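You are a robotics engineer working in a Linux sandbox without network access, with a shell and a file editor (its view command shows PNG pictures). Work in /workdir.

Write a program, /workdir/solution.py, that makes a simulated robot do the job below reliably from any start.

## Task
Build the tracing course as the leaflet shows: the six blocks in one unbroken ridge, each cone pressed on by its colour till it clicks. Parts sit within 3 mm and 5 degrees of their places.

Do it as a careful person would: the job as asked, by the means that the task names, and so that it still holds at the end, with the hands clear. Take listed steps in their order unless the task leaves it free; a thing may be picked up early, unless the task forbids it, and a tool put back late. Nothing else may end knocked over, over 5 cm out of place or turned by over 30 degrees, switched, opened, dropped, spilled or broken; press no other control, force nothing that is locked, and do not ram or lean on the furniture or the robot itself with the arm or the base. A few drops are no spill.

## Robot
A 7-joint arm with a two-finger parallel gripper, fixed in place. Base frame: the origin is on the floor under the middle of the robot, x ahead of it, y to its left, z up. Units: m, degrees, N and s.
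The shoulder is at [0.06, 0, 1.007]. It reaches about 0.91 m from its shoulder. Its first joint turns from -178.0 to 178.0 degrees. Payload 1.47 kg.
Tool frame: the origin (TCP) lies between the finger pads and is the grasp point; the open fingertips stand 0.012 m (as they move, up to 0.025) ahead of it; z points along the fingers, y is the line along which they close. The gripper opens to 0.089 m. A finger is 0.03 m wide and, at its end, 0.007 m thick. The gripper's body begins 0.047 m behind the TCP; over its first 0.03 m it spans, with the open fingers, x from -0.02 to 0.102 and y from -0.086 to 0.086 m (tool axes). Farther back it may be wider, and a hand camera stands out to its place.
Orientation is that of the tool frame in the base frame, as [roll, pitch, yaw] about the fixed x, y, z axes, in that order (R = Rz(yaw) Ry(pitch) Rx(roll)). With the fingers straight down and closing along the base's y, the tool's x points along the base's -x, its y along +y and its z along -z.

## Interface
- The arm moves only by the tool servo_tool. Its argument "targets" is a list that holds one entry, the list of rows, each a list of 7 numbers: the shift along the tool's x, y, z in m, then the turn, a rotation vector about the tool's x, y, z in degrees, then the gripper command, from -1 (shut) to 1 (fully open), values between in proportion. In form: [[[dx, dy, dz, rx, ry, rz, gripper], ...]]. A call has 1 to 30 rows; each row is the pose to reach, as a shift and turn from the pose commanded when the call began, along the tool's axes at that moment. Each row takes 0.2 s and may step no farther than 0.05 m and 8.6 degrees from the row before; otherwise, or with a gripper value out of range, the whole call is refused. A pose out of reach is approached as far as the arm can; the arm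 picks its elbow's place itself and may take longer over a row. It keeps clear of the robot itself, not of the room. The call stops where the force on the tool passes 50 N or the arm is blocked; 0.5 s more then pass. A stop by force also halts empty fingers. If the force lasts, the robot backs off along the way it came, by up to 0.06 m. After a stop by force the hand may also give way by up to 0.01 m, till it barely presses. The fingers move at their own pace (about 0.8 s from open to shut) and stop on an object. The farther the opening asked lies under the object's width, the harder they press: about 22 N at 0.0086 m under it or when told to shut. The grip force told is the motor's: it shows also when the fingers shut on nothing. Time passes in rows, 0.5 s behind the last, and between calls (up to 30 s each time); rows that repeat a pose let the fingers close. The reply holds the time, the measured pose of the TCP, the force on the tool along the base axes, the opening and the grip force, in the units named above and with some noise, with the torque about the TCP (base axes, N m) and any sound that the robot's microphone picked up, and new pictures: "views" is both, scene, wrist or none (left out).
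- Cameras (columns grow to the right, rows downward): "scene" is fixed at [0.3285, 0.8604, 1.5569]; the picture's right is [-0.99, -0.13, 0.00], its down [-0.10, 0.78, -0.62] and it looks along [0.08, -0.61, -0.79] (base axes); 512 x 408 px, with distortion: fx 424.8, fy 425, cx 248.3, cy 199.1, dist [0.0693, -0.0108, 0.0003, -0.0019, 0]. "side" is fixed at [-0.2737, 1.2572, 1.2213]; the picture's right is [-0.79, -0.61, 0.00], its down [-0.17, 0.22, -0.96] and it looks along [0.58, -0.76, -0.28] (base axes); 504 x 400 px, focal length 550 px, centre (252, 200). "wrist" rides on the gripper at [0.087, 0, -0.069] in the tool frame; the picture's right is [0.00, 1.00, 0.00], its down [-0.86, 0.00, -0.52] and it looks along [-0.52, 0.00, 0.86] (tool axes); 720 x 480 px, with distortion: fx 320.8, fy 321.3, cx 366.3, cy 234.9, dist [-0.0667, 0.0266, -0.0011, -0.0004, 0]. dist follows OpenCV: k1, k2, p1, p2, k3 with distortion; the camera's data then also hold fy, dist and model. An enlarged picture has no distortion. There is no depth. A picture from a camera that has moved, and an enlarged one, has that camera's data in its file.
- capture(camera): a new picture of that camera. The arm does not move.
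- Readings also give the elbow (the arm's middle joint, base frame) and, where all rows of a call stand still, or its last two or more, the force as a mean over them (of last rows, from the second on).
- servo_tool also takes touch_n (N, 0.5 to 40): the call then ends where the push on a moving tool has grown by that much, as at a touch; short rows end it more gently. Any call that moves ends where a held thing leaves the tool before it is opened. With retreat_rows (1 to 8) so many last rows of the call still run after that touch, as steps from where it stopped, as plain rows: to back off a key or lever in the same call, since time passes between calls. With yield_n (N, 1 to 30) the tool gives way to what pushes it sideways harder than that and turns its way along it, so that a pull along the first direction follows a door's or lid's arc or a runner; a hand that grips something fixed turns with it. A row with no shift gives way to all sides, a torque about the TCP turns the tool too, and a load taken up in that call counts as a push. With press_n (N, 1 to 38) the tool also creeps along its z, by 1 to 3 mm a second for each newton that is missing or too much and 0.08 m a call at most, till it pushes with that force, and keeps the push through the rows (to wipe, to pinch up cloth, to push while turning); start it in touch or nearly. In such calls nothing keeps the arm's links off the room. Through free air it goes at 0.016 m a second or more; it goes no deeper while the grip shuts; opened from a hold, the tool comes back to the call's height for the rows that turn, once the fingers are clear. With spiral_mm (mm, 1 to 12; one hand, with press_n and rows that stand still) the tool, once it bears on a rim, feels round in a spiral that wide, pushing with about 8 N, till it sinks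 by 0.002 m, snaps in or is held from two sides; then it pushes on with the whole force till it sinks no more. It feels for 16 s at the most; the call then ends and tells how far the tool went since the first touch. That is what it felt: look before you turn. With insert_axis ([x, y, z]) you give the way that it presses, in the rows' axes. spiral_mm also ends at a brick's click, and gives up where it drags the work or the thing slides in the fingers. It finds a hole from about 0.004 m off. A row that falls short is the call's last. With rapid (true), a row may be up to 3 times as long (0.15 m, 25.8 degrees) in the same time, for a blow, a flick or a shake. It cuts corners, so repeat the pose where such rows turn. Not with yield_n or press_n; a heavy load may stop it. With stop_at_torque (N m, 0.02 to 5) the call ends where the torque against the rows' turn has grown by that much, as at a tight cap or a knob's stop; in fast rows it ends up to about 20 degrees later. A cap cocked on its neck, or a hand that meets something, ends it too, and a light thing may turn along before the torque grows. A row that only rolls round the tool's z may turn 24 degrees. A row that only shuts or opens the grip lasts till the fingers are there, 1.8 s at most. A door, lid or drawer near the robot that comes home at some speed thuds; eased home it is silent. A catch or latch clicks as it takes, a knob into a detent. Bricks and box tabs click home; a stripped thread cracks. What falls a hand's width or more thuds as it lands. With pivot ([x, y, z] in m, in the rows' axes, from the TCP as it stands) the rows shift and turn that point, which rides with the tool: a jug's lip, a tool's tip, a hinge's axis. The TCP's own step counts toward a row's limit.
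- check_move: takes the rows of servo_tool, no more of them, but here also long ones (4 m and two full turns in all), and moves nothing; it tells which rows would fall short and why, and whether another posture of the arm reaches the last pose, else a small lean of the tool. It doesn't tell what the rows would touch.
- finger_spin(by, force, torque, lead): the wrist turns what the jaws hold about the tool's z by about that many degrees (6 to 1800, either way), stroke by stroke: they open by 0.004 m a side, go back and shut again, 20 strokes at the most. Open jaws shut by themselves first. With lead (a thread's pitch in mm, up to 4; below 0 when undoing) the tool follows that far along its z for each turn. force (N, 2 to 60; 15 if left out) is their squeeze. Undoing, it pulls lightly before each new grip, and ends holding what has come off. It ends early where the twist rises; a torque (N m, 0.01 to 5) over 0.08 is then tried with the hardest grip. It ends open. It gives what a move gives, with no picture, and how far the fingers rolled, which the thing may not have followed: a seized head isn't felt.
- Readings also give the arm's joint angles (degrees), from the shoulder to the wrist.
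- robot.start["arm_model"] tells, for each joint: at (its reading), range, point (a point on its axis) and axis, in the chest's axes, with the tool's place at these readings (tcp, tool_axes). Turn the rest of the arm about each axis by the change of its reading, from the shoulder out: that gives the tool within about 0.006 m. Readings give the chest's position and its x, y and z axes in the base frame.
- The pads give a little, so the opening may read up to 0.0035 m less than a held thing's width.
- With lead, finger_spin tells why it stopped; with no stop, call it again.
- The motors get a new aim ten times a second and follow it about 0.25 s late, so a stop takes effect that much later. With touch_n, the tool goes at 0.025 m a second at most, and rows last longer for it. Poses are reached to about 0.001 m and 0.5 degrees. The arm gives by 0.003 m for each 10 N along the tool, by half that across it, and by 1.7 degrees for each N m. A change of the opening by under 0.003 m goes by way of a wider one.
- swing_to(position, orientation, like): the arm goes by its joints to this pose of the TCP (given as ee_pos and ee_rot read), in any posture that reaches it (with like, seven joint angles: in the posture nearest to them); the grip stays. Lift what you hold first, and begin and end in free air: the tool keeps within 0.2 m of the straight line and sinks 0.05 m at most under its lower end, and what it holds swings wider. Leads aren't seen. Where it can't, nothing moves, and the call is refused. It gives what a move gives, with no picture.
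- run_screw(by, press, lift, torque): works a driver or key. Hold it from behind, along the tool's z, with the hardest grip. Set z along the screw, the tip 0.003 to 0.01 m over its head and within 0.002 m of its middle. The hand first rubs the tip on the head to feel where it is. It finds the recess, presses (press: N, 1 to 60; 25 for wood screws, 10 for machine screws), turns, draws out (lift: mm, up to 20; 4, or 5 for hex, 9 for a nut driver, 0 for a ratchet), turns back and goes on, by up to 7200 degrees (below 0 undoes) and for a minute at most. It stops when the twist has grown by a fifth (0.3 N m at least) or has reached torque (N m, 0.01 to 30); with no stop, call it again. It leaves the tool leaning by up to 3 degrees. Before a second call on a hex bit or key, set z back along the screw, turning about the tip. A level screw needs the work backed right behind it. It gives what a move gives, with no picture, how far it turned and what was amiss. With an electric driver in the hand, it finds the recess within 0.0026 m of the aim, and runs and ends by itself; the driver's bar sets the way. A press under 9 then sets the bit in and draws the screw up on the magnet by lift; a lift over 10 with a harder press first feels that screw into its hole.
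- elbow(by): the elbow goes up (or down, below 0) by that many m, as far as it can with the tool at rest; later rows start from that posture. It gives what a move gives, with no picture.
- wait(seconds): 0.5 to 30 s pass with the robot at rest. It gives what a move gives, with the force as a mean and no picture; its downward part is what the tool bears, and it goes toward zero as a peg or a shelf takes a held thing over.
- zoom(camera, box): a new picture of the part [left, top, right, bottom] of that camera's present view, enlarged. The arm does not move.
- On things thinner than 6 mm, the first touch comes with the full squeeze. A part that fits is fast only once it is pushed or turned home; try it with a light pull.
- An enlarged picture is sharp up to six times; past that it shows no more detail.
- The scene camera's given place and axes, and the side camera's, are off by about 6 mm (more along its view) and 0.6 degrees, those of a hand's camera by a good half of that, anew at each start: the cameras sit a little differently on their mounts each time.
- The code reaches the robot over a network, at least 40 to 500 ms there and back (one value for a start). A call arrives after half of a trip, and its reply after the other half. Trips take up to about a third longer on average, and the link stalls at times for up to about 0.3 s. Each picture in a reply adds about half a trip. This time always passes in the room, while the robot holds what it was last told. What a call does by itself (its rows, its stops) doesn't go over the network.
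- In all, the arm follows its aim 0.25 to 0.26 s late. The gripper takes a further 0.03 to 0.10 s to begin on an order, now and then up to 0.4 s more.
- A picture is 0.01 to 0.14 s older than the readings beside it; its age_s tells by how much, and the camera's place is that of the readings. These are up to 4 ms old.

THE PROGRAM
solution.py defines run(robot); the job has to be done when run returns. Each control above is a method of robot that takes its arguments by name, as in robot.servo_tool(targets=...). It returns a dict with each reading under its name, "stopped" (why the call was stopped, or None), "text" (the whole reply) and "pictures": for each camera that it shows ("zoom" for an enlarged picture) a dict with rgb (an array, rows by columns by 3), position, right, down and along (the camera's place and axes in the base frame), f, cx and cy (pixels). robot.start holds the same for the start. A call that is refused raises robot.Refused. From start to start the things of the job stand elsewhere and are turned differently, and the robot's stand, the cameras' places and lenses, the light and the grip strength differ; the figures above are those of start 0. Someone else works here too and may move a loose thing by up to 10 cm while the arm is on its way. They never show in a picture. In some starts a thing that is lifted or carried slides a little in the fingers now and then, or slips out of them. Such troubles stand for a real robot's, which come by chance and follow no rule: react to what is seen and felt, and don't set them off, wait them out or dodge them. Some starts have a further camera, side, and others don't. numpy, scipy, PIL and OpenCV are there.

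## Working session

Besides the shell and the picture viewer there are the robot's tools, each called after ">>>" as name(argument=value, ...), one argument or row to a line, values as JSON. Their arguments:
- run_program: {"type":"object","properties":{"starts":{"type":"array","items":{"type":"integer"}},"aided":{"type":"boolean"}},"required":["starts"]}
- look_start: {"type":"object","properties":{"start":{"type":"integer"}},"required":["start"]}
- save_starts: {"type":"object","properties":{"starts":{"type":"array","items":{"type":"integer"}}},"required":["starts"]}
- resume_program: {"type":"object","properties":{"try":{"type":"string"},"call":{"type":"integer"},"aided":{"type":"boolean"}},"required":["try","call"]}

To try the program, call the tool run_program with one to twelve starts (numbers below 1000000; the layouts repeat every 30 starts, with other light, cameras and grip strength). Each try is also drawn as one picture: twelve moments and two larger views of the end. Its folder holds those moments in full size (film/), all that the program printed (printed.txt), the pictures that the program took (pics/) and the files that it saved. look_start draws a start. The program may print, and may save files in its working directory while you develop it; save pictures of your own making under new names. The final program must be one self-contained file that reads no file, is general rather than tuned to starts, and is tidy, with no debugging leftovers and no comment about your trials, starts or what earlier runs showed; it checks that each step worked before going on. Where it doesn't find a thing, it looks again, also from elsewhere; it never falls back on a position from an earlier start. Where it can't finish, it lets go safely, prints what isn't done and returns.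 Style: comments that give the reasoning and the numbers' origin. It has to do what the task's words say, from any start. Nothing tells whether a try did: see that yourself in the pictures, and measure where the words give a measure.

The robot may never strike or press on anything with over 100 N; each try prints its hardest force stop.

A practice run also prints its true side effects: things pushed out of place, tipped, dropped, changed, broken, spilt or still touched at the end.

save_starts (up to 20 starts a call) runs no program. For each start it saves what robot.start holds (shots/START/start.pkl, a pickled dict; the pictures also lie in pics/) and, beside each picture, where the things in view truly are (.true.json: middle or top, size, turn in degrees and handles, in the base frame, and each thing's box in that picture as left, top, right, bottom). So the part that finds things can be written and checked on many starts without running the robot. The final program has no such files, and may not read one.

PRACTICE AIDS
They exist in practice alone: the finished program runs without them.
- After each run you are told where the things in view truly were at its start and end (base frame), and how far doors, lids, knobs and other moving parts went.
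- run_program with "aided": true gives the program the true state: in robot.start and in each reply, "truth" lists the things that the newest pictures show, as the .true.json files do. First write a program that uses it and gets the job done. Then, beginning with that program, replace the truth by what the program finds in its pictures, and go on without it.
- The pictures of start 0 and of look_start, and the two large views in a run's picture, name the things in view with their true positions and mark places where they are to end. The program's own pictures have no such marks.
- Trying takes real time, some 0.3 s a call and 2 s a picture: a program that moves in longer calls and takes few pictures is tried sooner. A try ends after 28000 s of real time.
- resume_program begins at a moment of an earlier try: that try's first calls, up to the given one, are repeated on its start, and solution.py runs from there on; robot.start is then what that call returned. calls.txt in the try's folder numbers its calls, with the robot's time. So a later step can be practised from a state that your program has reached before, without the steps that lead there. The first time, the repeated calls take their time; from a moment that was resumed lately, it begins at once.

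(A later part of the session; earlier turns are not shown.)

```bash
cd /workdir; ls; ls src w runs; wc -l src/*.py; cat src/a_head.py src/b_shapes.py
```

```text
pics
runs
shots
solution.py
src
start0
w
runs:
003_start0
004_start0
005_start12
006_start12
007_start12
008_start4
009_start4
010_start0
010_start11
011_start1
011_start11
011_start2
011_start3
011_start4
011_start5
012_start10
012_start12
012_start13
012_start14
012_start15
012_start16
012_start17
012_start18
012_start6
012_start7
012_start8
012_start9
013_start19
013_start20
013_start21
013_start22
013_start23
013_start24
013_start25
013_start26
013_start27
013_start28
013_start29

src:
a_head.py
b_shapes.py
c1_views.py
c2_fit.py
c3_find.py
d_arm.py
e_plan.py
f_world.py

w:
_all.py
armtest.py
coarse.pkl
col.py
col2.py
collect_main.py
dev0.py
fine.pkl
lib.py
m.png
m2.png
m_scene0.png
m_scene1.png
m_side0.png
m_side1.png
parts.pkl
rect.py
rect2.py
run8.sh
t1.py
t10.py
t2.py
t3.py
t4.py
t5.py
t6.py
t7.py
t8.py
t9.py
   92 src/a_head.py
  268 src/b_shapes.py
  156 src/c1_views.py
  139 src/c2_fit.py
  127 src/c3_find.py
  153 src/d_arm.py
  288 src/e_plan.py
   47 src/f_world.py
 1270 total
"""Build the tracing course: six blocks in the leaflet's order, then the two cones.

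The hand camera surveys the bench and known shapes are fitted to its pictures; the
same fit calibrates the camera's mount. Every part is then taken with a grasp that a
collision and reach search allows, stood upright first if need be, measured in the
fingers, and pressed onto its tenon or pin. Lengths are in m, angles in degrees.
"""
import itertools
from dataclasses import dataclass
from functools import cached_property, lru_cache

import cv2
import numpy as np
from scipy import ndimage
from scipy.linalg import block_diag
from scipy.optimize import linear_sum_assignment
from scipy.spatial import ConvexHull, cKDTree
from scipy.spatial.transform import Rotation

MM = 0.001
X, Y, Z = np.eye(3)


class Trouble(Exception):
    """A step did not work; the caller looks again and tries anew."""


# ---------------------------------------------------------------- rigid motions

def frame(R=np.eye(3), p=(0, 0, 0)):
    """4x4 pose(s) from rotation(s) and position(s)."""
    R, p = np.asarray(R, float), np.asarray(p, float)
    T = np.zeros(np.broadcast_shapes(R.shape[:-2], p.shape[:-1]) + (4, 4))
    T[..., :3, :3], T[..., :3, 3], T[..., 3, 3] = R, p, 1
    return T


def rot(vector):
    """Rotation matrix (or matrices) of rotation vector(s) in degrees."""
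    vector = np.asarray(vector, float)
    R = Rotation.from_rotvec(vector.reshape(-1, 3), degrees=True).as_matrix()
    return R.reshape(vector.shape[:-1] + (3, 3))


def rotvec(R):
    """Rotation vector(s) in degrees of rotation matrix (or matrices)."""
    vector = Rotation.from_matrix(R.reshape(-1, 3, 3)).as_rotvec(degrees=True)
    return vector.reshape(R.shape[:-2] + (3,))


def inv(T):
    return np.linalg.inv(T)


def apply(T, points):
    """Points (n, 3) moved by pose(s) T."""
    return points @ np.swapaxes(T[..., :3, :3], -1, -2) + T[..., None, :3, 3]


def shifted(T, shift):
    return frame(T[..., :3, :3], T[..., :3, 3] + shift)


def nudged(T, step):
    """T shifted by step[:3] and turned about its own origin by step[3:] (radians)."""
    return frame(rot(np.degrees(step[..., 3:])) @ T[..., :3, :3], T[..., :3, 3] + step[..., :3])


def norm(v):
    return np.linalg.norm(v, axis=-1)


def unit(v):
    return v / np.maximum(norm(v), 1e-12)[..., None]


def angle(a, b):
    return np.degrees(np.arccos(np.clip(np.sum(unit(a) * unit(b), -1), -1, 1)))


def swing(a, b):
    """The smallest rotation that takes direction a to direction b."""
    return rot(unit(np.cross(a, b)) * np.asarray(angle(a, b))[..., None])


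def flat(x, y, z, yaw):
    return frame(rot(np.multiply.outer(yaw, Z)), np.stack(np.broadcast_arrays(x, y, z), -1))


def grid(*axes):
    return np.stack(np.meshgrid(*axes, indexing='ij'), -1).reshape(-1, len(axes))


# ---------------------------------------------------------------- shapes

# Mixes of white-balanced R, G, B that are high on a thing and low on what is
# beside it, so that its outline is the steepest fall of that mix.
ORANGE, GREEN, RED = (1, 0, -1.6), (-1.3, 2, -0.9), (1, -1.3, 0)
BLUE, PAPER, BRIGHT = (-1, 0, 1), (-0.3, 0, 1), (0.33, 0.34, 0.33)
RIDGE = (1, 0, 0)               # the orange beside the black line
ANY = (0, 0, 0)                 # any change of colour counts


class Shape:
    """A rigid thing as the cameras and the hand meet it.

    edges: rows of point, tangent, outward direction, a normal that must face the
    camera, a normal that must face away, and the colour mix of that edge.
    pieces: convex parts, as corner lists and as planes, for hiding and for heights.
    stripes: like edges, for the black line on a block.
    """

    def __init__(self, mix=ANY, pitch=2.5 * MM):
        self.mix, self.pitch = mix, pitch
        self.edges = self.stripes = np.zeros((0, 6, 3))
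        self.pieces, self.planes = [], []

    def edge(self, a, b, out, facing, away, mix=None):
        count = max(1, round(norm(b - a) / self.pitch))
        rows = np.empty((count, 6, 3))
        rows[:, 0] = a + np.outer((np.arange(count) + 0.5) / count, b - a)
        rows[:, 1:] = unit(b - a), out, facing, away, self.mix if mix is None else mix
        self.edges = np.concatenate([self.edges, rows])

    def outline(self, rings):
        """Silhouette edges of the solid whose cross-sections are these polygons."""
        rings = np.asarray(rings, float)
        levels, k = rings.shape[:2]
        points = rings.reshape(-1, 3)
        faces = [list(range(k))[::-1], list(range(k * (levels - 1), k * levels))]
        for i, j in itertools.product(range(levels - 1), range(k)):
            faces.append([i * k + j, i * k + (j + 1) % k,
                          (i + 1) * k + (j + 1) % k, (i + 1) * k + j])
        areas = [np.cross(points[f], np.roll(points[f], -1, 0)).sum(0) for f in faces]
        sense = np.sign(sum(a @ points[f[0]] for a, f in zip(areas, faces)))
        normal = {pair: sense * unit(a) for a, f in zip(areas, faces)
                  for pair in zip(f, f[1:] + f[:1])}
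        for (i, j), n in normal.items():
            m = normal[j, i]
            if sense * np.cross(n, m) @ (points[j] - points[i]) > 0:      # convex edge
                self.edge(points[i], points[j], n + m, n, m)

    def marking(self, corners, mix):
        """Edges of a flat polygon that faces up and stands out in this mix."""
        for a, b in zip(corners, np.roll(corners, -1, 0)):
            self.edge(a, b, (a + b) / 2 - corners.mean(0), Z, -Z, mix)

    def piece(self, corners):
        corners = np.asarray(corners, float).reshape(-1, 3)
        self.pieces.append(corners)
        self.planes.append(np.unique(ConvexHull(corners).equations.round(6), axis=0))

    @cached_property
    def corners(self):
        points = np.concatenate(self.pieces)
        return points[ConvexHull(points).vertices]


def rectangle(length, width, z=0.0, x=0.0, y=0.0):
    signs = np.array([[-1, -1, 0], [1, -1, 0], [1, 1, 0], [-1, 1, 0]])
    return signs * [length / 2, width / 2, 0] + [x, y, z]


def circle(radius, z=0.0, x=0.0, count=20):
    a = np.arange(count) * 2 * np.pi / count
    return np.c_[x + radius * np.cos(a), radius * np.sin(a), np.full(count, z)]


# All sizes below were measured on enlarged pictures of the kit. A part's frame has
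# its origin in the middle of its underside and its x along the row, green to red.
BLOCK_LENGTH, BLOCK_WIDTH, LINE_WIDTH = 34 * MM, 22 * MM, 3 * MM
CONE_RADIUS, CONE_SHOULDER, CONE_HEIGHT = 9.4 * MM, 30 * MM, 44 * MM
TENON_X, PIN_X = (np.arange(6) - 2.5) * 35 * MM, 123 * MM
TENON_HEIGHT = 9 * MM           # the pins' too
BASE_LENGTH, BASE_WIDTH, BASE_THICK, BASE_FEET = 276 * MM, 64 * MM, 10 * MM, 2 * MM
BOARD_LENGTH, BOARD_WIDTH, BOARD_THICK = 330 * MM, 310 * MM, 12 * MM
LEAFLET_WIDTH, LEAFLET_HEIGHT = 420 * MM, 260 * MM
LEAFLET_LEAN, LEAFLET_DEPTH = 139 * MM, 190 * MM


class Part(Shape):
    """A block or cone, with its seat in the base's frame."""

    def __init__(self, name, colour, mix, seat_x):
        super().__init__(mix)
        self.name, self.colour = name, colour
        self.seat = frame(p=seat_x * X)
        self.is_cone = colour != 'orange'


def stable_sides(part):
    """The normals of those sides of its hull that the part's centre lies over."""
    sides = []
    hull = ConvexHull(part.corners)
    for plane, (a, b, c) in zip(hull.equations, part.corners[hull.simplices]):
        shares = np.linalg.solve(np.c_[b - a, c - a, plane[:3]], part.centre - a)[:2]
        stable = shares.min() > -0.03 and shares.sum() < 1.03
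        if stable and all(angle(plane[:3], other) > 15 for other in sides):
            sides.append(plane[:3])
    return sides


def rests(part, sides):
    """Poses that lay the part on each of these sides, its centre over the origin."""
    turns = [rot(180 * X) if side @ Z > 0.999 else swing(side, -Z) for side in sides]
    return np.array([frame(R, -(R @ part.centre) * [1, 1, 0] - Z * (part.corners @ R[2]).min())
                     for R in turns])


def make_block(name, seat_x, u, heights):
    """A block whose ridge has these heights (mm) at the shares u of its length."""
    part = Part(name + ' block', 'orange', ORANGE, seat_x)
    ridge = np.c_[(np.array(u) - 0.5) * BLOCK_LENGTH, np.zeros(len(u)), np.array(heights) * MM]
    side = Y * BLOCK_WIDTH / 2
    part.profile = np.concatenate([ridge, ridge[[-1, 0]] * [1, 1, 0]])
    part.line = []                  # points and normals of the black line on the ridge
    for a, b in zip(ridge, ridge[1:]):
        n = unit(np.cross(b - a, Y))
        for y in (Y * LINE_WIDTH / 2, -Y * LINE_WIDTH / 2):
            part.edge(a + y, b + y, -y, n, -n, RIDGE)
        count = max(1, round(norm(b - a) / (3 * MM)))
        part.line += [(a + (b - a) * (i + 0.5) / count, n) for i in range(count)]
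    part.line, part.stripes, part.edges = np.array(part.line), part.edges, part.edges[:0]
    part.outline([part.profile - side, part.profile + side])
    slopes = np.diff(ridge[:, 2]) / np.diff(ridge[:, 0])
    cuts = [0, *(np.flatnonzero(np.diff(slopes) > 1e-6) + 1), len(u) - 1]      # at dents
    for i, j in zip(cuts, cuts[1:]):
        face = np.concatenate([ridge[i:j + 1], ridge[[i, j]] * [1, 1, 0]])
        part.piece([face - side, face + side])
    inner = grid(np.arange(-16, 17, 2) * MM, [0], np.arange(1, 60, 2) * MM)
    inner = inner[inner[:, 2] < np.interp(inner[:, 0], ridge[:, 0], ridge[:, 2])]
    part.centre = inner.mean(0)
    # Where two pads can meet it: closing axis, width, and the area (in 2 mm cells)
    # that both opposite faces share.
    ends = grid([0], np.arange(-10, 11, 2) * MM, np.arange(1, min(heights[0], heights[-1]), 2) * MM)
    part.holds = [(Y, BLOCK_WIDTH, inner), (X, BLOCK_LENGTH, ends)]
    part.spins = np.eye(4)[None]
    part.rests = rests(part, stable_sides(part))
    return part


def make_cone(colour, mix, seat_x):
    part = Part(colour + ' cone', colour, mix, seat_x)
    rings = [circle(CONE_RADIUS), circle(CONE_RADIUS, CONE_SHOULDER), circle(0.8 * MM, CONE_HEIGHT)]
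    part.outline(rings)
    part.piece(rings)
    part.centre = Z * 18 * MM
    part.line = np.zeros((0, 2, 3))
    part.holds = [(Y, 2 * CONE_RADIUS, grid([0], [0], np.arange(1, 30, 2) * MM))]
    part.spins = flat(0, 0, 0, np.arange(0, 360, 30.0))     # turns that change nothing
    part.rests = rests(part, [-Z, X])
    return part


def make_parts():
    """The parts in the leaflet's order. Neighbours' ends are of equal height."""
    u = np.linspace(0, 1, 13)
    bulge, ripple = np.sin(np.pi * u), np.sin(2 * np.pi * u)
    ridges = [('ramp', [0, 1], [18, 34]),
              ('arch', u, 34 - 8 * u + 14.5 * bulge),
              ('step', [0, 0.42, 0.58, 1], [26, 26, 50, 50]),
              ('hollow', u, 50 - 8 * u - 15.5 * bulge),
              ('peak', [0, 0.34, 1], [42, 58, 30]),
              ('wave', u, 30 - 8 * u + 5.5 * ripple)]
    blocks = [make_block(name, x, shares, heights)
              for x, (name, shares, heights) in zip(TENON_X, ridges)]
    return blocks + [make_cone('green', GREEN, -PIN_X), make_cone('red', RED, PIN_X)]


def make_base():
    """Origin in the middle of the plate's top; the colour patches lie toward -y."""
    base = Shape(pitch=3 * MM)
    top = rectangle(BASE_LENGTH, BASE_WIDTH)
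    base.piece([top, top - Z * BASE_THICK])
    rim = rectangle(BASE_LENGTH - 0.6 * MM, BASE_WIDTH - 0.6 * MM)      # its edges are rounded
    for a, b in zip(rim, np.roll(rim, -1, 0)):
        out = unit(np.cross(b - a, Z))
        base.edge(a, b, out, Z, out)
        # A near edge counts only where the side below it shows broadly enough not
        # to blur with it.
        base.edge(a, b, out, Z, 0.5 * Z - out)
    for x in TENON_X:
        shoulder = rectangle(18 * MM, 10 * MM, 7.3 * MM, x)
        base.piece([shoulder, shoulder * [1, 1, 0], rectangle(15 * MM, 7 * MM, TENON_HEIGHT, x)])
        base.marking(shoulder, BRIGHT)
    base.pitch = 1.5 * MM           # the patches are the crispest edges: weigh them more
    for x, mix in ((-PIN_X, GREEN), (PIN_X, RED)):
        base.piece([circle(4 * MM, z, x, 8) for z in (0, TENON_HEIGHT)])
        base.marking(rectangle(22 * MM, 14 * MM, 0, x, -22 * MM), mix)
    return base


def make_board():
    board = Shape(BLUE, 8 * MM)
    top = rectangle(BOARD_LENGTH, BOARD_WIDTH)
    board.piece([top, top - Z * BOARD_THICK])
    board.marking(rectangle(BOARD_LENGTH - 4 * MM, BOARD_WIDTH - 4 * MM), BLUE)    # inside a rim
    return board


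def make_leaflet():
    """Origin in the middle of the sheet's lower edge; it leans back toward +y."""
    leaflet = Shape(PAPER, 8 * MM)
    left, right = np.outer([-1, 1], X * LEAFLET_WIDTH / 2) + Z * 5 * MM
    up = np.array([0, LEAFLET_LEAN, LEAFLET_HEIGHT])
    front = unit(np.cross(X, up))
    leaflet.edge(left, right, -up, front, -front)
    for corner in (left, right):    # higher up, the sides show against the white wall
        leaflet.edge(corner, corner + 0.4 * up, corner, front, -front)
    sheet = np.array([left, right, right + up, left + up])
    leaflet.piece([*sheet, *(sheet[:2] + Y * LEAFLET_DEPTH)])       # with its prop
    return leaflet


# The hand in the tool frame, measured on side views of it.
FULL_GAP, PAD_WIDTH, PAD_LENGTH = 89 * MM, 30 * MM, 41 * MM


def finger_tip(gap):
    """How far the tips stand ahead of the TCP: they ride on links 55 mm long."""
    return np.sqrt(54.7 ** 2 - (gap / MM / 2 - 9.5) ** 2) * MM - 29.7 * MM


def hand_boxes(shut, wide):
    """Boxes (n, low/high, xyz) round the hand as its gap goes from shut to wide.

    The first FINGER_BOXES are the pads and their backings.
    """
    a, b = shut / 2 / MM, wide / 2 / MM
    back, tip = finger_tip(wide) / MM, finger_tip(shut) / MM
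    finger = [[(-15, a, back - 41), (15, b + 7, tip)],
              [(-8.5, a + 6, back - 45), (8.5, b + 13, tip - 9)],
              [(-15, a + 1, -55), (15, b + 18, tip - 42)],          # knuckle
              [(-9, a + 10, back - 68), (9, b + 32, tip - 52)],     # outer link
              [(-7, a + 25, -95), (7, b + 51, tip - 66)]]
    boxes = []
    for (x0, y0, z0), (x1, y1, z1) in finger:
        boxes += [[(x0, y0, z0), (x1, y1, z1)], [(x0, -y1, z0), (x1, -y0, z1)]]
    boxes += [[(-28, -52, -90), (28, 52, -47)],                     # body
              [(-39, -54, -200), (39, 54, -90)],
              [(-56, -18, -124), (-30, 18, -82)],                   # box on its back
              [(30, -8, -134), (90, 8, -92)],                       # camera stalk
              [(74, -18, -106), (112, 18, -68)]]                    # camera
    return np.array(boxes) * MM


FINGER_BOXES = 4


def box_corners(boxes):
    return np.array([grid(*box.T) for box in boxes])


def make_hand(gap):
    """The fingers and the body's front, as far as they hide things from the camera."""
    hand = Shape()
    for corners in box_corners(hand_boxes(gap, gap)[:-4]):
        hand.piece(corners)
    return hand
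```

```bash
cd /workdir; cat src/c1_views.py src/c2_fit.py
```

```text
# ---------------------------------------------------------------- pictures

def chroma(rgb):
    """log(R/G) and log(G/B): shade changes neither. The 4 tames the grain in the dark."""
    log = np.log(rgb + 4.0)
    return log[..., 0] - log[..., 1], log[..., 1] - log[..., 2]


def white_balance(rgb):
    """Gains that give the bench's wood the colour it has under neutral light."""
    u, v = chroma(rgb)
    wood = (u > 0) & (v > 0.15) & (abs(u + v - 0.75) < 0.45) & (rgb[..., 1] > 70)
    if wood.mean() < 0.02:
        return np.ones(3)
    return np.exp([0.2 - np.median(u[wood]), 0, np.median(v[wood]) - 0.37]) * (
        150 / np.median(rgb[wood][:, 1]))


class View:
    """A white-balanced picture, its colour masks and its camera."""

    def __init__(self, picture, gains, hand=None):
        self.rgb = (picture['rgb'] * gains).astype(np.float32)
        axes = np.transpose([picture['right'], picture['down'], picture['along']])
        self.told = frame(Rotation.from_matrix(axes).as_matrix(), picture['position'])
        self.camera = self.told     # calibration puts the true pose here
        self.f = np.array([picture['f'], picture.get('fy', picture['f'])])
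        self.centre = np.array([picture['cx'], picture['cy']])
        self.dist = picture.get('dist', np.zeros(5))
        self.size = np.array(self.rgb.shape[1::-1])
        self.hand = hand            # the hand's shape and its pose in the told camera's frame
        soft = cv2.GaussianBlur(self.rgb, (0, 0), 0.7)
        (u, v), light = chroma(soft), soft[..., 1]
        grey = (abs(u) < 0.25) & (abs(v) < 0.17)
        self.masks = {              # u + v is under 0.75 on wood, over 0.95 on a block in glare
            'orange': (u > 0.18) & (v > 0.53) & (u + v > 0.83),
            'green': (u < -0.27) & (v > 0.1),
            'red': (u > 0.55) & (v < 0.53),
            'wood': (abs(u - 0.2) < 0.13) & (abs(v - 0.37) < 0.15),
            'blue': grey & (u < -0.07) & (light > 95),
            'dark': grey & (u > -0.09) & (light < 125),
            'white': grey & (u > -0.03) & (light > 130)}

    def local(self, points):
        return (points - self.camera[:3, 3]) @ self.camera[:3, :3]

    def project(self, points):
        """Pixels of points (..., 3); far outside the picture for those out of view."""
        q = self.local(points)
        xy = q[..., :2] / np.maximum(q[..., 2:], 1e-4)
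        r2 = np.sum(xy ** 2, -1, keepdims=True)
        k1, k2, p1, p2 = self.dist[:4]
        p = np.array([p2, p1])
        bent = xy * (1 + k1 * r2 + k2 * r2 ** 2 + 2 * xy @ p[:, None]) + r2 * p
        return np.where(r2 < 3, bent * self.f + self.centre, -1e3)

    def contains(self, pixels, margin=0):
        return np.all((pixels >= margin) & (pixels <= self.size - 1 - margin), -1)

    def cover(self, things, grow=0):
        """Mask of the pixels that these (shape, pose) pairs cover."""
        mask = np.zeros(self.size[::-1], np.uint8)
        for shape, pose in things:
            for corners in shape.pieces:
                pixels = self.project(apply(pose, corners))
                pixels = pixels[pixels[:, 0] != -1e3]
                if len(pixels) > 2:
                    hull = cv2.convexHull(np.int32(np.round(pixels * 16)))
                    cv2.fillConvexPoly(mask, hull, 1, shift=4)
        return cv2.dilate(mask, np.ones((2 * grow + 1,) * 2, np.uint8)) > 0

    def fingers(self):
        return [(self.hand[0], self.told @ self.hand[1])] if self.hand else []


def sample(image, pixels, border=0.0):
    """Bilinear values of an image at pixels (..., 2)."""
    count = pixels[..., 0].size
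    padded = np.zeros((count // 1024 + 1, 1024, 2), np.float32)     # remap takes 2-d maps
    padded.reshape(-1, 2)[:count] = pixels.reshape(-1, 2)
    values = cv2.remap(image.astype(np.float32, copy=False), padded, None, cv2.INTER_LINEAR,
                       borderMode=cv2.BORDER_CONSTANT, borderValue=border)
    return values.reshape((-1,) + image.shape[2:])[:count].reshape(
        pixels.shape[:-1] + image.shape[2:])


class Plan:
    """The views' masks laid onto a level square and averaged, for finding flat things."""

    def __init__(self, views, middle, half, cell):
        ticks = np.arange(-half, half + cell / 2, cell)
        self.points = (grid(ticks, ticks, [0]) + middle).reshape(len(ticks), len(ticks), 3)
        self.cell, self.maps, seen = cell, {}, 1e-3
        for view in views:
            pixels = view.project(self.points)
            clear = ~view.cover(view.fingers(), 12)
            seen = seen + sample(clear, pixels)
            for name, mask in view.masks.items():
                self.maps[name] = self.maps.get(name, 0) + sample(mask & clear, pixels)
        self.maps = {name: np.float32(total / seen) for name, total in self.maps.items()}

    def search(self, pattern, yaws):
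        """The best pose and score of a pattern, a list of (weights by mask, points)."""
        reach = int(max(norm(points).max() for _, points in pattern) / self.cell) + 2
        layers = [sum(weight * self.maps[name] for name, weight in weights.items())
                  for weights, _ in pattern]
        best = None, -np.inf
        for yaw in yaws:
            score = 0
            for layer, (_, points) in zip(layers, pattern):
                cells = np.round(points @ rot(yaw * Z)[:2, :2].T / self.cell).astype(int) + reach
                kernel = np.zeros((2 * reach + 1,) * 2, np.float32)
                np.add.at(kernel, tuple(cells.T), 1 / len(cells))
                score = score + cv2.filter2D(layer, -1, kernel, borderType=cv2.BORDER_CONSTANT)
            at = np.unravel_index(score.argmax(), score.shape)
            if score[at] > best[1]:
                best = flat(*self.points[at], yaw), float(score[at])
        return best


def area(length, width, x=0.0, y=0.0, rim=None):
    """Points that fill a rectangle or, with rim, a band that wide round it."""
    half = np.array([length, width]) / 2
    points = grid(*[np.arange(-h + MM, h, 2 * MM) for h in half + (rim or 0)])
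    return (points[np.any(abs(points) > half, 1)] if rim else points) + [x, y]


def search_board(plan):
    """Blue-grey with wood all round; the floor, of like colour, has no such rim."""
    return plan.search([({'blue': 0.5, 'wood': -0.5}, area(BOARD_LENGTH, BOARD_WIDTH)),
                        ({'wood': 0.5}, area(BOARD_LENGTH, BOARD_WIDTH, rim=30 * MM))],
                       np.arange(0, 180, 4))


def search_base(plan):
    """A dark bar with a green and a red patch, and no more dark round it."""
    return plan.search([({'dark': 0.6}, area(BASE_LENGTH, BASE_WIDTH)),
                        ({'dark': -0.6}, area(BASE_LENGTH, BASE_WIDTH, rim=16 * MM)),
                        ({'green': 0.2}, area(22 * MM, 14 * MM, -PIN_X, -22 * MM)),
                        ({'red': 0.2}, area(22 * MM, 14 * MM, PIN_X, -22 * MM))],
                       np.arange(0, 360, 3))


def search_leaflet(plan, heading):
    """The sheet's foot: paper behind it, none before it, and wood past both ends.

    It faces whoever looks at the kit along heading; the bench's front edge, with the
    pale floor beyond it, would face the other way.
    """
    ends = [area(30 * MM, 30 * MM, side * (LEAFLET_WIDTH / 2 + 25 * MM)) for side in (-1, 1)]
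    return plan.search([({'white': 0.6, 'wood': -0.3}, area(LEAFLET_WIDTH, 24 * MM, y=12 * MM)),
                        ({'white': -0.3, 'wood': 0.2}, area(LEAFLET_WIDTH, 24 * MM, y=-12 * MM)),
                        ({'wood': 0.1}, ends[0]), ({'wood': 0.1}, ends[1])],
                       heading - 90 + np.arange(-88, 90, 4))


# ---------------------------------------------------------------- fitting shapes to pictures

def hidden(shape, points, eyes, margin):
    """Which points have the shape, grown by margin, between them and their eye."""
    hit = np.zeros(len(points), bool)
    for planes in shape.planes:
        height = points @ planes[:, :3].T + planes[:, 3] - margin
        rate = (eyes - points) @ planes[:, :3].T + 1e-12
        crossing = -height / rate
        hit |= (np.where(rate < 0, crossing, 0).max(1).clip(0)
                < np.where(rate > 0, crossing, 1).min(1))
    return hit


def behind_hand(view, points, held):
    """Which points the hand hides. A held part touches the pads; all else keeps 2 mm off."""
    hit = np.zeros(len(points), bool)
    for hand, pose in view.fingers():
        hit |= hidden(hand, apply(inv(pose), points), apply(inv(pose), view.camera[None, :3, 3]),
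                      (-0.8 if held else 2) * MM)
    return hit


def edges_facing(view, edges, poses):
    """Indices (pose, edge) of the edges that would show, and the eye in each pose's frame."""
    eyes = apply(inv(poses), view.camera[None, :3, 3])
    facing, away = (eyes[:, 0] @ edges[:, k].T - np.sum(edges[:, 0] * edges[:, k], 1) for k in (3, 4))
    which, edge = np.nonzero((facing > 0) & (away < 0))
    return which, edge, eyes[which, 0]


def measure(view, shape, poses, reach, covered, held=False, lines=False):
    """Look for the shape's edges within reach pixels of where the poses put them.

    For each edge point in sight: its pose's index, the offset in pixels, how clear
    the edge is (0 to 1), and the offset's derivatives by the pose and by the camera.
    """
    edges = np.concatenate([shape.edges, shape.stripes]) if lines else shape.edges
    which, edge, eyes = edges_facing(view, edges, poses)
    rows = edges[edge]
    arm, tangent, out = np.einsum('nab,nkb->kna', poses[which, :3, :3], rows[:, :3])
    points = arm + poses[which, :3, 3]
    pixels = view.project(points)
    keep = view.contains(pixels, reach + 3) & (sample(covered, pixels) == 0)
    keep[keep] = ~hidden(shape, rows[keep, 0], eyes[keep], -0.4 * MM)
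    keep[keep] = ~behind_hand(view, points[keep], held)
    which, rows, arm, tangent, out, points, pixels = (
        a[keep] for a in (which, rows, arm, tangent, out, points, pixels))

    slopes = (view.project(points[:, None] + 0.1 * MM * np.eye(3)) - pixels[:, None]) / (0.1 * MM)
    along = unit(np.einsum('na,nab->nb', tangent, slopes))
    across = along @ [[0, 1], [-1, 0]]
    across *= np.sign(np.einsum('na,nab,nb->n', out, slopes, across))[:, None]
    steps = np.arange(-reach - 2, reach + 3.0)
    spots = pixels[:, None] + steps[:, None] * across[:, None]
    colours = sum(sample(view.rgb, spots + side * along[:, None]) for side in (-0.7, 0.7)) / 2
    change = (colours[:, :-2] - colours[:, 2:]) / 2
    fall = np.where(rows[:, 5].any(1)[:, None], np.einsum('nkc,nc->nk', change, rows[:, 5]),
                    norm(change))
    peaks = (fall[:, 1:-1] >= fall[:, :-2]) & (fall[:, 1:-1] > fall[:, 2:])
    merit = peaks * fall[:, 1:-1] / (1 + (steps[2:-2] / reach) ** 2)
    at, n = merit.argmax(1), np.arange(len(fall))
    a, b, c = fall[n, at], fall[n, at + 1], fall[n, at + 2]
    offset = steps[2:-2][at] + 0.5 * (c - a) / np.maximum(2 * b - a - c, 1e-3)
    # Grain and wood figure fall by under 4 levels a pixel, true edges by 16 and more.
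    clear = np.where(merit[n, at] > 0, np.clip((b - 4) / 12, 0, 1), 0)
    by_shift = np.einsum('nab,nb->na', slopes, across)
    turned = by_shift @ view.camera[:3, :3]
    return (which, np.clip(offset, -reach - 1, reach + 1), clear,
            np.c_[by_shift, np.cross(arm, by_shift)],
            -np.c_[turned, np.cross(view.local(points), turned)])


def weights(offset, clear, reach):
    """Tukey-like weights for an edge noise of 0.5 px; far edges belong to other things."""
    return clear / (1 + (offset / (0.5 * reach)) ** 2) ** 2 / 0.5 ** 2


def stiffness(shift, turn, axes=np.eye(3)):
    """Inverse covariance of a pose known to these m and degrees along the given axes."""
    sigma = np.r_[np.broadcast_to(shift, 3), np.radians(np.broadcast_to(turn, 3))]
    both = np.kron(np.eye(2), axes)
    return both @ np.diag(sigma ** -2.0) @ both.T


def departure(poses, origins):
    turn = rotvec(poses[..., :3, :3] @ np.swapaxes(origins[..., :3, :3], -1, -2))
    return np.concatenate([poses[..., :3, 3] - origins[..., :3, 3], np.radians(turn)], -1)


def fit(shape, guesses, views, prior, others=(), reaches=(6, 4, 3, 2, 2), held=False):
    """Refine each guessed pose by itself.

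    Edges that run into the other (shape, pose) pairs in a picture are left out.
    """
    poses = guesses = np.reshape(guesses, (-1, 4, 4))
    covers = [np.float32(view.cover(others, 1)) for view in views]
    for reach in reaches:
        found = [measure(view, shape, poses, reach, covered, held, True)
                 for view, covered in zip(views, covers)]
        which, offset, clear, J = (np.concatenate(a) for a in list(zip(*found))[:4])
        pick = np.equal.outer(np.arange(len(poses)), which)
        weighted = J * weights(offset, clear, reach)[:, None]
        normal = (pick @ (weighted[:, :, None] * J[:, None]).reshape(-1, 36)).reshape(-1, 6, 6)
        pull = pick @ (weighted * offset[:, None]) - departure(poses, guesses) @ prior
        poses = nudged(poses, np.linalg.solve(normal + prior, pull[..., None])[..., 0])
    return poses


def calibrate(things, views, mount, reaches):
    """Fit the poses of still things and the hand camera's true mount together.

    things: (shape, pose, prior) triples. The mount is the true camera in the frame
    of the told one. Gives it and the poses, and sets the views' cameras.
    """
    origins = np.array([pose for _, pose, _ in things] + [np.eye(4)])
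    poses = np.concatenate([origins[:-1], [mount]])
    # The camera's told place is off by some 4 mm, more along its view, and 0.4 degrees.
    priors = [prior for *_, prior in things] + [stiffness([4 * MM, 4 * MM, 8 * MM], 0.5)]
    for reach in reaches:
        normal = block_diag(*priors)
        pull = -normal @ departure(poses, origins).ravel()
        parts = [(shape, pose) for (shape, *_), pose in zip(things, poses) if isinstance(shape, Part)]
        for view, (i, (shape, *_)) in itertools.product(views, enumerate(things)):
            view.camera = view.told @ poses[-1]
            covered = view.cover([other for other in parts if other[0] is not shape], 1)
            _, offset, clear, J, by_camera = measure(view, shape, poses[i:i + 1], reach, covered,
                                                     lines=True)
            J = np.c_[J, by_camera @ np.kron(np.eye(2), poses[-1, :3, :3].T)]
            weighted = J.T * weights(offset, clear, reach)
            at = np.r_[6 * i:6 * i + 6, -6:0]
            normal[np.ix_(at, at)] += weighted @ J
            pull[at] += weighted @ offset
        poses = nudged(poses, np.linalg.solve(normal, pull).reshape(-1, 6))
    for view in views:
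        view.camera = view.told @ poses[-1]
    return poses[-1], poses[:-1]
```

```bash
cd /workdir; cat src/c3_find.py src/d_arm.py
```

```text
# ---------------------------------------------------------------- finding the parts

def filled(mask):
    """A colour mask with the black line and the dark socket filled in."""
    closed = cv2.morphologyEx(np.uint8(mask), cv2.MORPH_CLOSE, np.ones((5, 5), np.uint8))
    return ndimage.binary_fill_holes(closed)


def carve(views, colour, points, doubtful):
    """Those of the points that no picture shows in another colour, and two in this one.

    The hand and the doubtful (shape, pose) pairs, which bear that colour too, say nothing.
    """
    hits = np.zeros(len(points))
    for view in views:
        mask = filled(view.masks[colour])
        silent = view.cover(view.fingers(), 10) | (mask & view.cover(doubtful, 2))
        if colour != 'orange':      # a cone may be hidden behind a block
            silent |= filled(view.masks['orange'])
        vote = sample(np.where(silent, 0, np.where(mask, 1, -1)), view.project(points))
        points, hits = points[vote > -0.5], (hits + (vote > 0.5))[vote > -0.5]
    return points[hits >= 2]


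def lumps(points, radius, count):
    """The middles of the densest clusters of points, seen from above."""
    middles = []
    while len(points) > 12 and len(middles) < count:
        tree = cKDTree(points[:, :2])
        middle = tree.data[tree.query_ball_point(tree.data, 0.8 * radius, return_length=True).argmax()]
        for _ in range(4):
            middle = tree.data[norm(tree.data - middle) < 1.2 * radius].mean(0)
        middles.append(middle)
        points = points[norm(tree.data - middle) > 1.5 * radius]
    return middles


def outline_distance(view, colour):
    """For each pixel, how far off the outline of that colour is; nan where the hand is."""
    mask = np.uint8(filled(view.masks[colour]))
    distance = sum(cv2.distanceTransform(m, cv2.DIST_L2, 3) for m in (mask, 1 - mask))
    return np.where(view.cover(view.fingers(), 6), np.nan, distance).astype(np.float32)


def likely_poses(part, places, views, distances):
    """For each way to lie at each place, the turns that best meet the colour's outlines."""
    turns = flat(0, 0, 0, np.arange(0, 360, 15.0))
    poses = (np.array(places)[:, None, None] @ turns @ part.rests[:, None]).reshape(-1, 4, 4)
    total, seen = np.zeros((2, len(poses)))
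    for view, distance in zip(views, distances):
        which, edge, _ = edges_facing(view, part.edges[::2], poses)
        points = part.edges[::2][edge, 0]
        points = np.einsum('nab,nb->na', poses[which, :3, :3], points) + poses[which, :3, 3]
        miss = sample(distance, view.project(points), np.nan)
        known = np.isfinite(miss)
        total += np.bincount(which[known], np.minimum(miss[known], 5), len(poses))
        seen += np.bincount(which[known], minlength=len(poses))
    miss = ((total + 15) / (seen + 3)).reshape(-1, len(turns))
    dips = np.flatnonzero((miss <= np.roll(miss, 1, 1)) & (miss <= np.roll(miss, -1, 1)))
    return poses[dips[np.argsort(miss.ravel()[dips])[:16]]]


def judge(part, poses, views, others, held=False):
    """How well each pose explains the pictures: 1 for a true outline, 0 for one 1 mm off.

    A black line where one is due adds up to 1 more, and its lack takes that much off.
    """
    total, seen = np.zeros((2, len(poses)))
    for view in views:
        covered = np.float32(view.cover(others, 1))
        which, offset, clear, J, _ = measure(view, part, poses, 4, covered, held)
        miss = offset / np.maximum(1, norm(J[:, :3]) * MM)      # in mm, or pixels if coarser
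        total += np.bincount(which, clear * (1 - np.minimum(miss ** 2, 4)) - (1 - clear), len(poses))
        seen += np.bincount(which, minlength=len(poses))

        eyes = apply(inv(poses), view.camera[None, :3, 3])
        which, at = np.nonzero(np.sum(unit(eyes - part.line[:, 0]) * part.line[:, 1], -1) > 0.25)
        points = apply(poses[which], part.line[at, :1] + np.outer([0, -4, 4], Y * MM))
        pixels = view.project(points)
        keep = (view.contains(pixels[:, 0], 4) & ~hidden(part, part.line[at, 0], eyes[which, 0], -0.4 * MM)
                & (sample(covered, pixels[:, 0]) == 0) & ~behind_hand(view, points[:, 0], held))
        red = sample(view.rgb, pixels[keep])[..., 0] + 1
        # Blurred in a far picture, the line is still a third darker than the ridge.
        dark = np.clip(3 * (1 - red[:, 0] / red[:, 1:].min(1)), 0, 1)
        total += np.bincount(which[keep], 4 * (2 * dark - 1), len(poses))
    return total / (seen + 10)


LOOSE = stiffness(4 * MM, 8)        # lets a fit find a part that leans on something


def read_lump(part, places, views, distances, others):
    """The part's best poses at these places, and their scores, the best first."""
    poses = likely_poses(part, places, views, distances)
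    for reaches in (6, 4, 3), (3, 2, 2):
        poses = fit(part, poses, views, LOOSE, others, reaches)
    scores = judge(part, poses, views, others)
    scores[norm(apply(poses, part.centre[None])[:, 0, :2] - places[0][:2, 3]) > 16 * MM] = -9
    return poses[np.argsort(-scores)], -np.sort(-scores)


def identify(parts, lumps, views, others):
    """Give each of the like-coloured parts the lump and pose that it fits best.

    lumps: for each, the frames of the surfaces it may lie on. Returns for each part
    found its pose, its score, and its lead over the best other reading of that lump.
    """
    if not lumps:
        return {}
    distances = [outline_distance(view, parts[0].colour) for view in views]
    readings = [[read_lump(part, places, views, distances, others) for places in lumps]
                for part in parts]
    table = np.array([[scores[0] for _, scores in row] for row in readings])
    found = {}
    for i, j in zip(*linear_sum_assignment(table, maximize=True)):
        poses, scores = readings[i][j]
        rivals = [*np.delete(table[:, j], i), *scores[apart(parts[i], poses, poses[0]) > 8 * MM], -1]
        found[parts[i]] = poses[0], scores[0], scores[0] - max(rivals)
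    return found


def apart(part, poses, pose):
    """How far the farthest corner lies from where it would at the other pose."""
    points = Z * [[0], [CONE_HEIGHT]] if part.is_cone else part.corners
    return norm(apply(poses, points) - apply(pose, points)).max(-1)

# ---------------------------------------------------------------- the arm

ROW_SHIFT, ROW_TURN, CALL_ROWS = 0.04, 8.0, 30      # a little under the rows' limits


class Arm:
    """Kinematics from the robot's own model, and moves in base coordinates."""

    def __init__(self, robot):
        self.robot = robot
        model = robot.start['arm_model']
        chest = frame(np.transpose(robot.start['chest axes']), robot.start['chest position'])
        self.rest = np.array(model['at'])
        self.points = apply(chest, np.array(model['point']))
        self.axes = unit(np.array(model['axis']) @ chest[:3, :3].T)
        self.tcp = chest @ frame(np.transpose(model['tool_axes']), model['tcp'])
        self.low, self.high = np.transpose(model['range']) + [[4], [-4]]
        self.low[3] = 33            # the elbow is straight at 23: keep 2.5 mm of reach in hand
        self.shoulder = self.points[0]
        # The wrist is where the tool's axis passes nearest to the sixth joint.
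        self.wrist_back = (self.tcp[:3, 3] - self.points[5]) @ self.tcp[:3, 2]
        wrist = self.tcp[:3, 3] - self.wrist_back * self.tcp[:3, 2]
        self.wrist_reach = norm(np.diff([self.shoulder, self.points[3], self.points[5], wrist], axis=0)).sum()
        self.grip = 1.0
        self.read(robot.start)

    def read(self, reply):
        R = Rotation.from_euler('xyz', reply['ee_rot'], degrees=True).as_matrix()
        self.pose = frame(R, reply['ee_pos'])
        self.joints = np.array(reply['joint angles'], float)
        self.gap = reply['finger_gap']
        self.force = np.array(reply.get('mean force', reply['contact_force']))
        self.stopped, self.heard = reply['stopped'], reply.get('heard', '')

    def chain(self, joints):
        """For postures (n, 7): each joint's place and axis, and the tool's pose."""
        turns = rot(self.axes * (joints - self.rest)[..., None])
        links = frame(turns, self.points - np.einsum('njab,jb->nja', turns, self.points))
        for i in range(1, 7):
            links[:, i] = links[:, i - 1] @ links[:, i]
        R = links[..., :3, :3]
        return (np.einsum('njab,jb->nja', R, self.points) + links[..., :3, 3],
                np.einsum('njab,jb->nja', R, self.axes), links[:, 6] @ self.tcp)

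    def solve(self, poses, joints=None, steps=30):
        """Postures that reach the poses (n, 4, 4), and whether they do.

        From given postures the joints move as little as they can, as the robot's own
        do. Otherwise it takes the usual posture: the arm in the upright plane through
        the wrist, and the last joint wherever it falls.
        """
        free = joints is None
        if free:
            out = poses[:, :3, 3] - 0.2 * poses[:, :3, 2] - self.shoulder
            joints = np.tile([0.0, 20, 0, 100, 0, 55, 0], (len(poses), 1))
            joints[:, 0] = np.degrees(np.arctan2(out[:, 1], out[:, 0]))
            tool = self.chain(joints)[2][:, :3, :3]
            rest = np.swapaxes(swing(tool[..., 2], poses[:, :3, 2]) @ tool, 1, 2) @ poses[:, :3, :3]
            joints[:, 6] = np.degrees(np.arctan2(rest[:, 1, 0], rest[:, 0, 0]))
        weight = np.array([1, 1, 1, 0.3, 0.3, 0.3])             # 1 rad counts as 0.3 m
        for step in range(steps + 1):
            points, axes, tool = self.chain(joints)
            turn = rotvec(poses[:, :3, :3] @ np.swapaxes(tool[:, :3, :3], 1, 2))
            error = np.c_[poses[:, :3, 3] - tool[:, :3, 3], np.radians(turn)] * weight
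            if step == steps:
                return joints, norm(error) < 1.5 * MM
            J = np.concatenate([np.cross(axes, tool[:, None, :3, 3] - points), axes], 2) * weight
            # The spare freedom keeps the elbow up and the forearm unrolled; a joint
            # at its end leaves the work to the others.
            wish = np.radians(joints) * [0, 0, -0.2, 0, -0.05, 0, 0] * (free and step < steps - 4)
            push = np.einsum('njk,nk->nj', J, error)
            J[((joints <= self.low) & (push < 0)) | ((joints >= self.high) & (push > 0))] = 0
            rest = error - np.einsum('njk,nj->nk', J, wish)
            gram = np.swapaxes(J, 1, 2) @ J + 2e-4 * np.eye(6)
            change = np.degrees(wish + (J @ np.linalg.solve(gram, rest[..., None]))[..., 0])
            joints = joints + change / np.maximum(1, abs(change).max(1, keepdims=True) / 20)
            if free and step < steps // 2:
                joints[:, 6] = (joints[:, 6] + 180) % 360 - 180
            joints = np.clip(joints, self.low, self.high)

    def strain(self, joints):
        """0 for postures 12 degrees or more from all joint limits, up to 1 at a limit."""
        spare = np.minimum(joints - self.low, self.high - joints).min(-1)
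        return np.clip(1 - spare / 12, 0, 1)

    def follow(self, path, joints):
        """Postures along a path of near poses, or None if the arm cannot follow it."""
        postures = []
        for pose in path:
            found, reached = self.solve(pose[None], joints[None], steps=6)
            if not reached[0] or abs(found[0] - joints).max() > 40:
                return None
            joints = found[0]
            postures.append(joints)
        return np.array(postures)

    def rows(self, path):
        steps = inv(self.pose) @ np.asarray(path)
        return np.c_[steps[:, :3, 3], rotvec(steps[:, :3, :3]), np.full(len(steps), self.grip)]

    def can_follow(self, path):
        """The robot's own verdict on reach and on clashes with itself."""
        picks = np.unique(np.linspace(0, len(path) - 1, 24).round().astype(int))
        reply = self.robot.check_move(targets=[self.rows(np.asarray(path)[picks]).tolist()])
        return 'would fall short' not in reply

    def call(self, rows, **options):
        self.read(self.robot.servo_tool(targets=[np.asarray(rows).tolist()], **options))

    def run(self, path, **options):
        """Go through near poses and settle; ends early, with .stopped set, at a stop.

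        Rows count from the commanded pose, which in free air is the measured one.
        """
        path = [*path, path[-1]]
        while path:
            rows = self.rows(path[:CALL_ROWS])
            turned = norm(rows[:, 3:6]) > 170           # a rotation vector wraps at 180
            count = np.argmax(turned) if turned.any() else len(rows)
            self.call(rows[:count], **options)
            path = [] if self.stopped else path[count:]

    def move(self, pose, shift=ROW_SHIFT, **options):
        self.run(line(self.pose, pose, shift), **options)

    def stay(self, rows=1, **options):
        """Rows that stand still: unlike a move, they add no error to the pose."""
        self.call([[0, 0, 0, 0, 0, 0, self.grip]] * rows, **options)

    def set_gap(self, gap):
        """Ask for this opening from the next call on."""
        self.grip = float(np.clip(2 * gap / FULL_GAP - 1, -1, 1))

    def swing_to(self, pose, joints):
        angles = Rotation.from_matrix(pose[:3, :3]).as_euler('xyz', degrees=True)
        try:
            self.read(self.robot.swing_to(position=pose[:3, 3].tolist(),
                                          orientation=angles.tolist(), like=joints.tolist()))
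        except self.robot.Refused as refusal:
            raise Trouble(f'the arm cannot swing there ({refusal})') from None


def line(a, b, shift=ROW_SHIFT, laps=0):
    """Poses from a (left out) to b, a row apart; laps adds full turns about the tool's z."""
    lean = swing(a[:3, 2], b[:3, 2])
    rest = (lean @ a[:3, :3]).T @ b[:3, :3]
    roll = np.degrees(np.arctan2(rest[1, 0], rest[0, 0])) + 360 * laps
    lean, way = rotvec(lean), b[:3, 3] - a[:3, 3]
    count = int(max(norm(way) / shift, np.hypot(norm(lean), roll) / ROW_TURN)) + 1
    s = np.arange(1, count + 1)[:, None] / count
    return frame(rot(s * lean) @ a[:3, :3] @ rot(s * roll * Z), a[:3, 3] + s * way)
```

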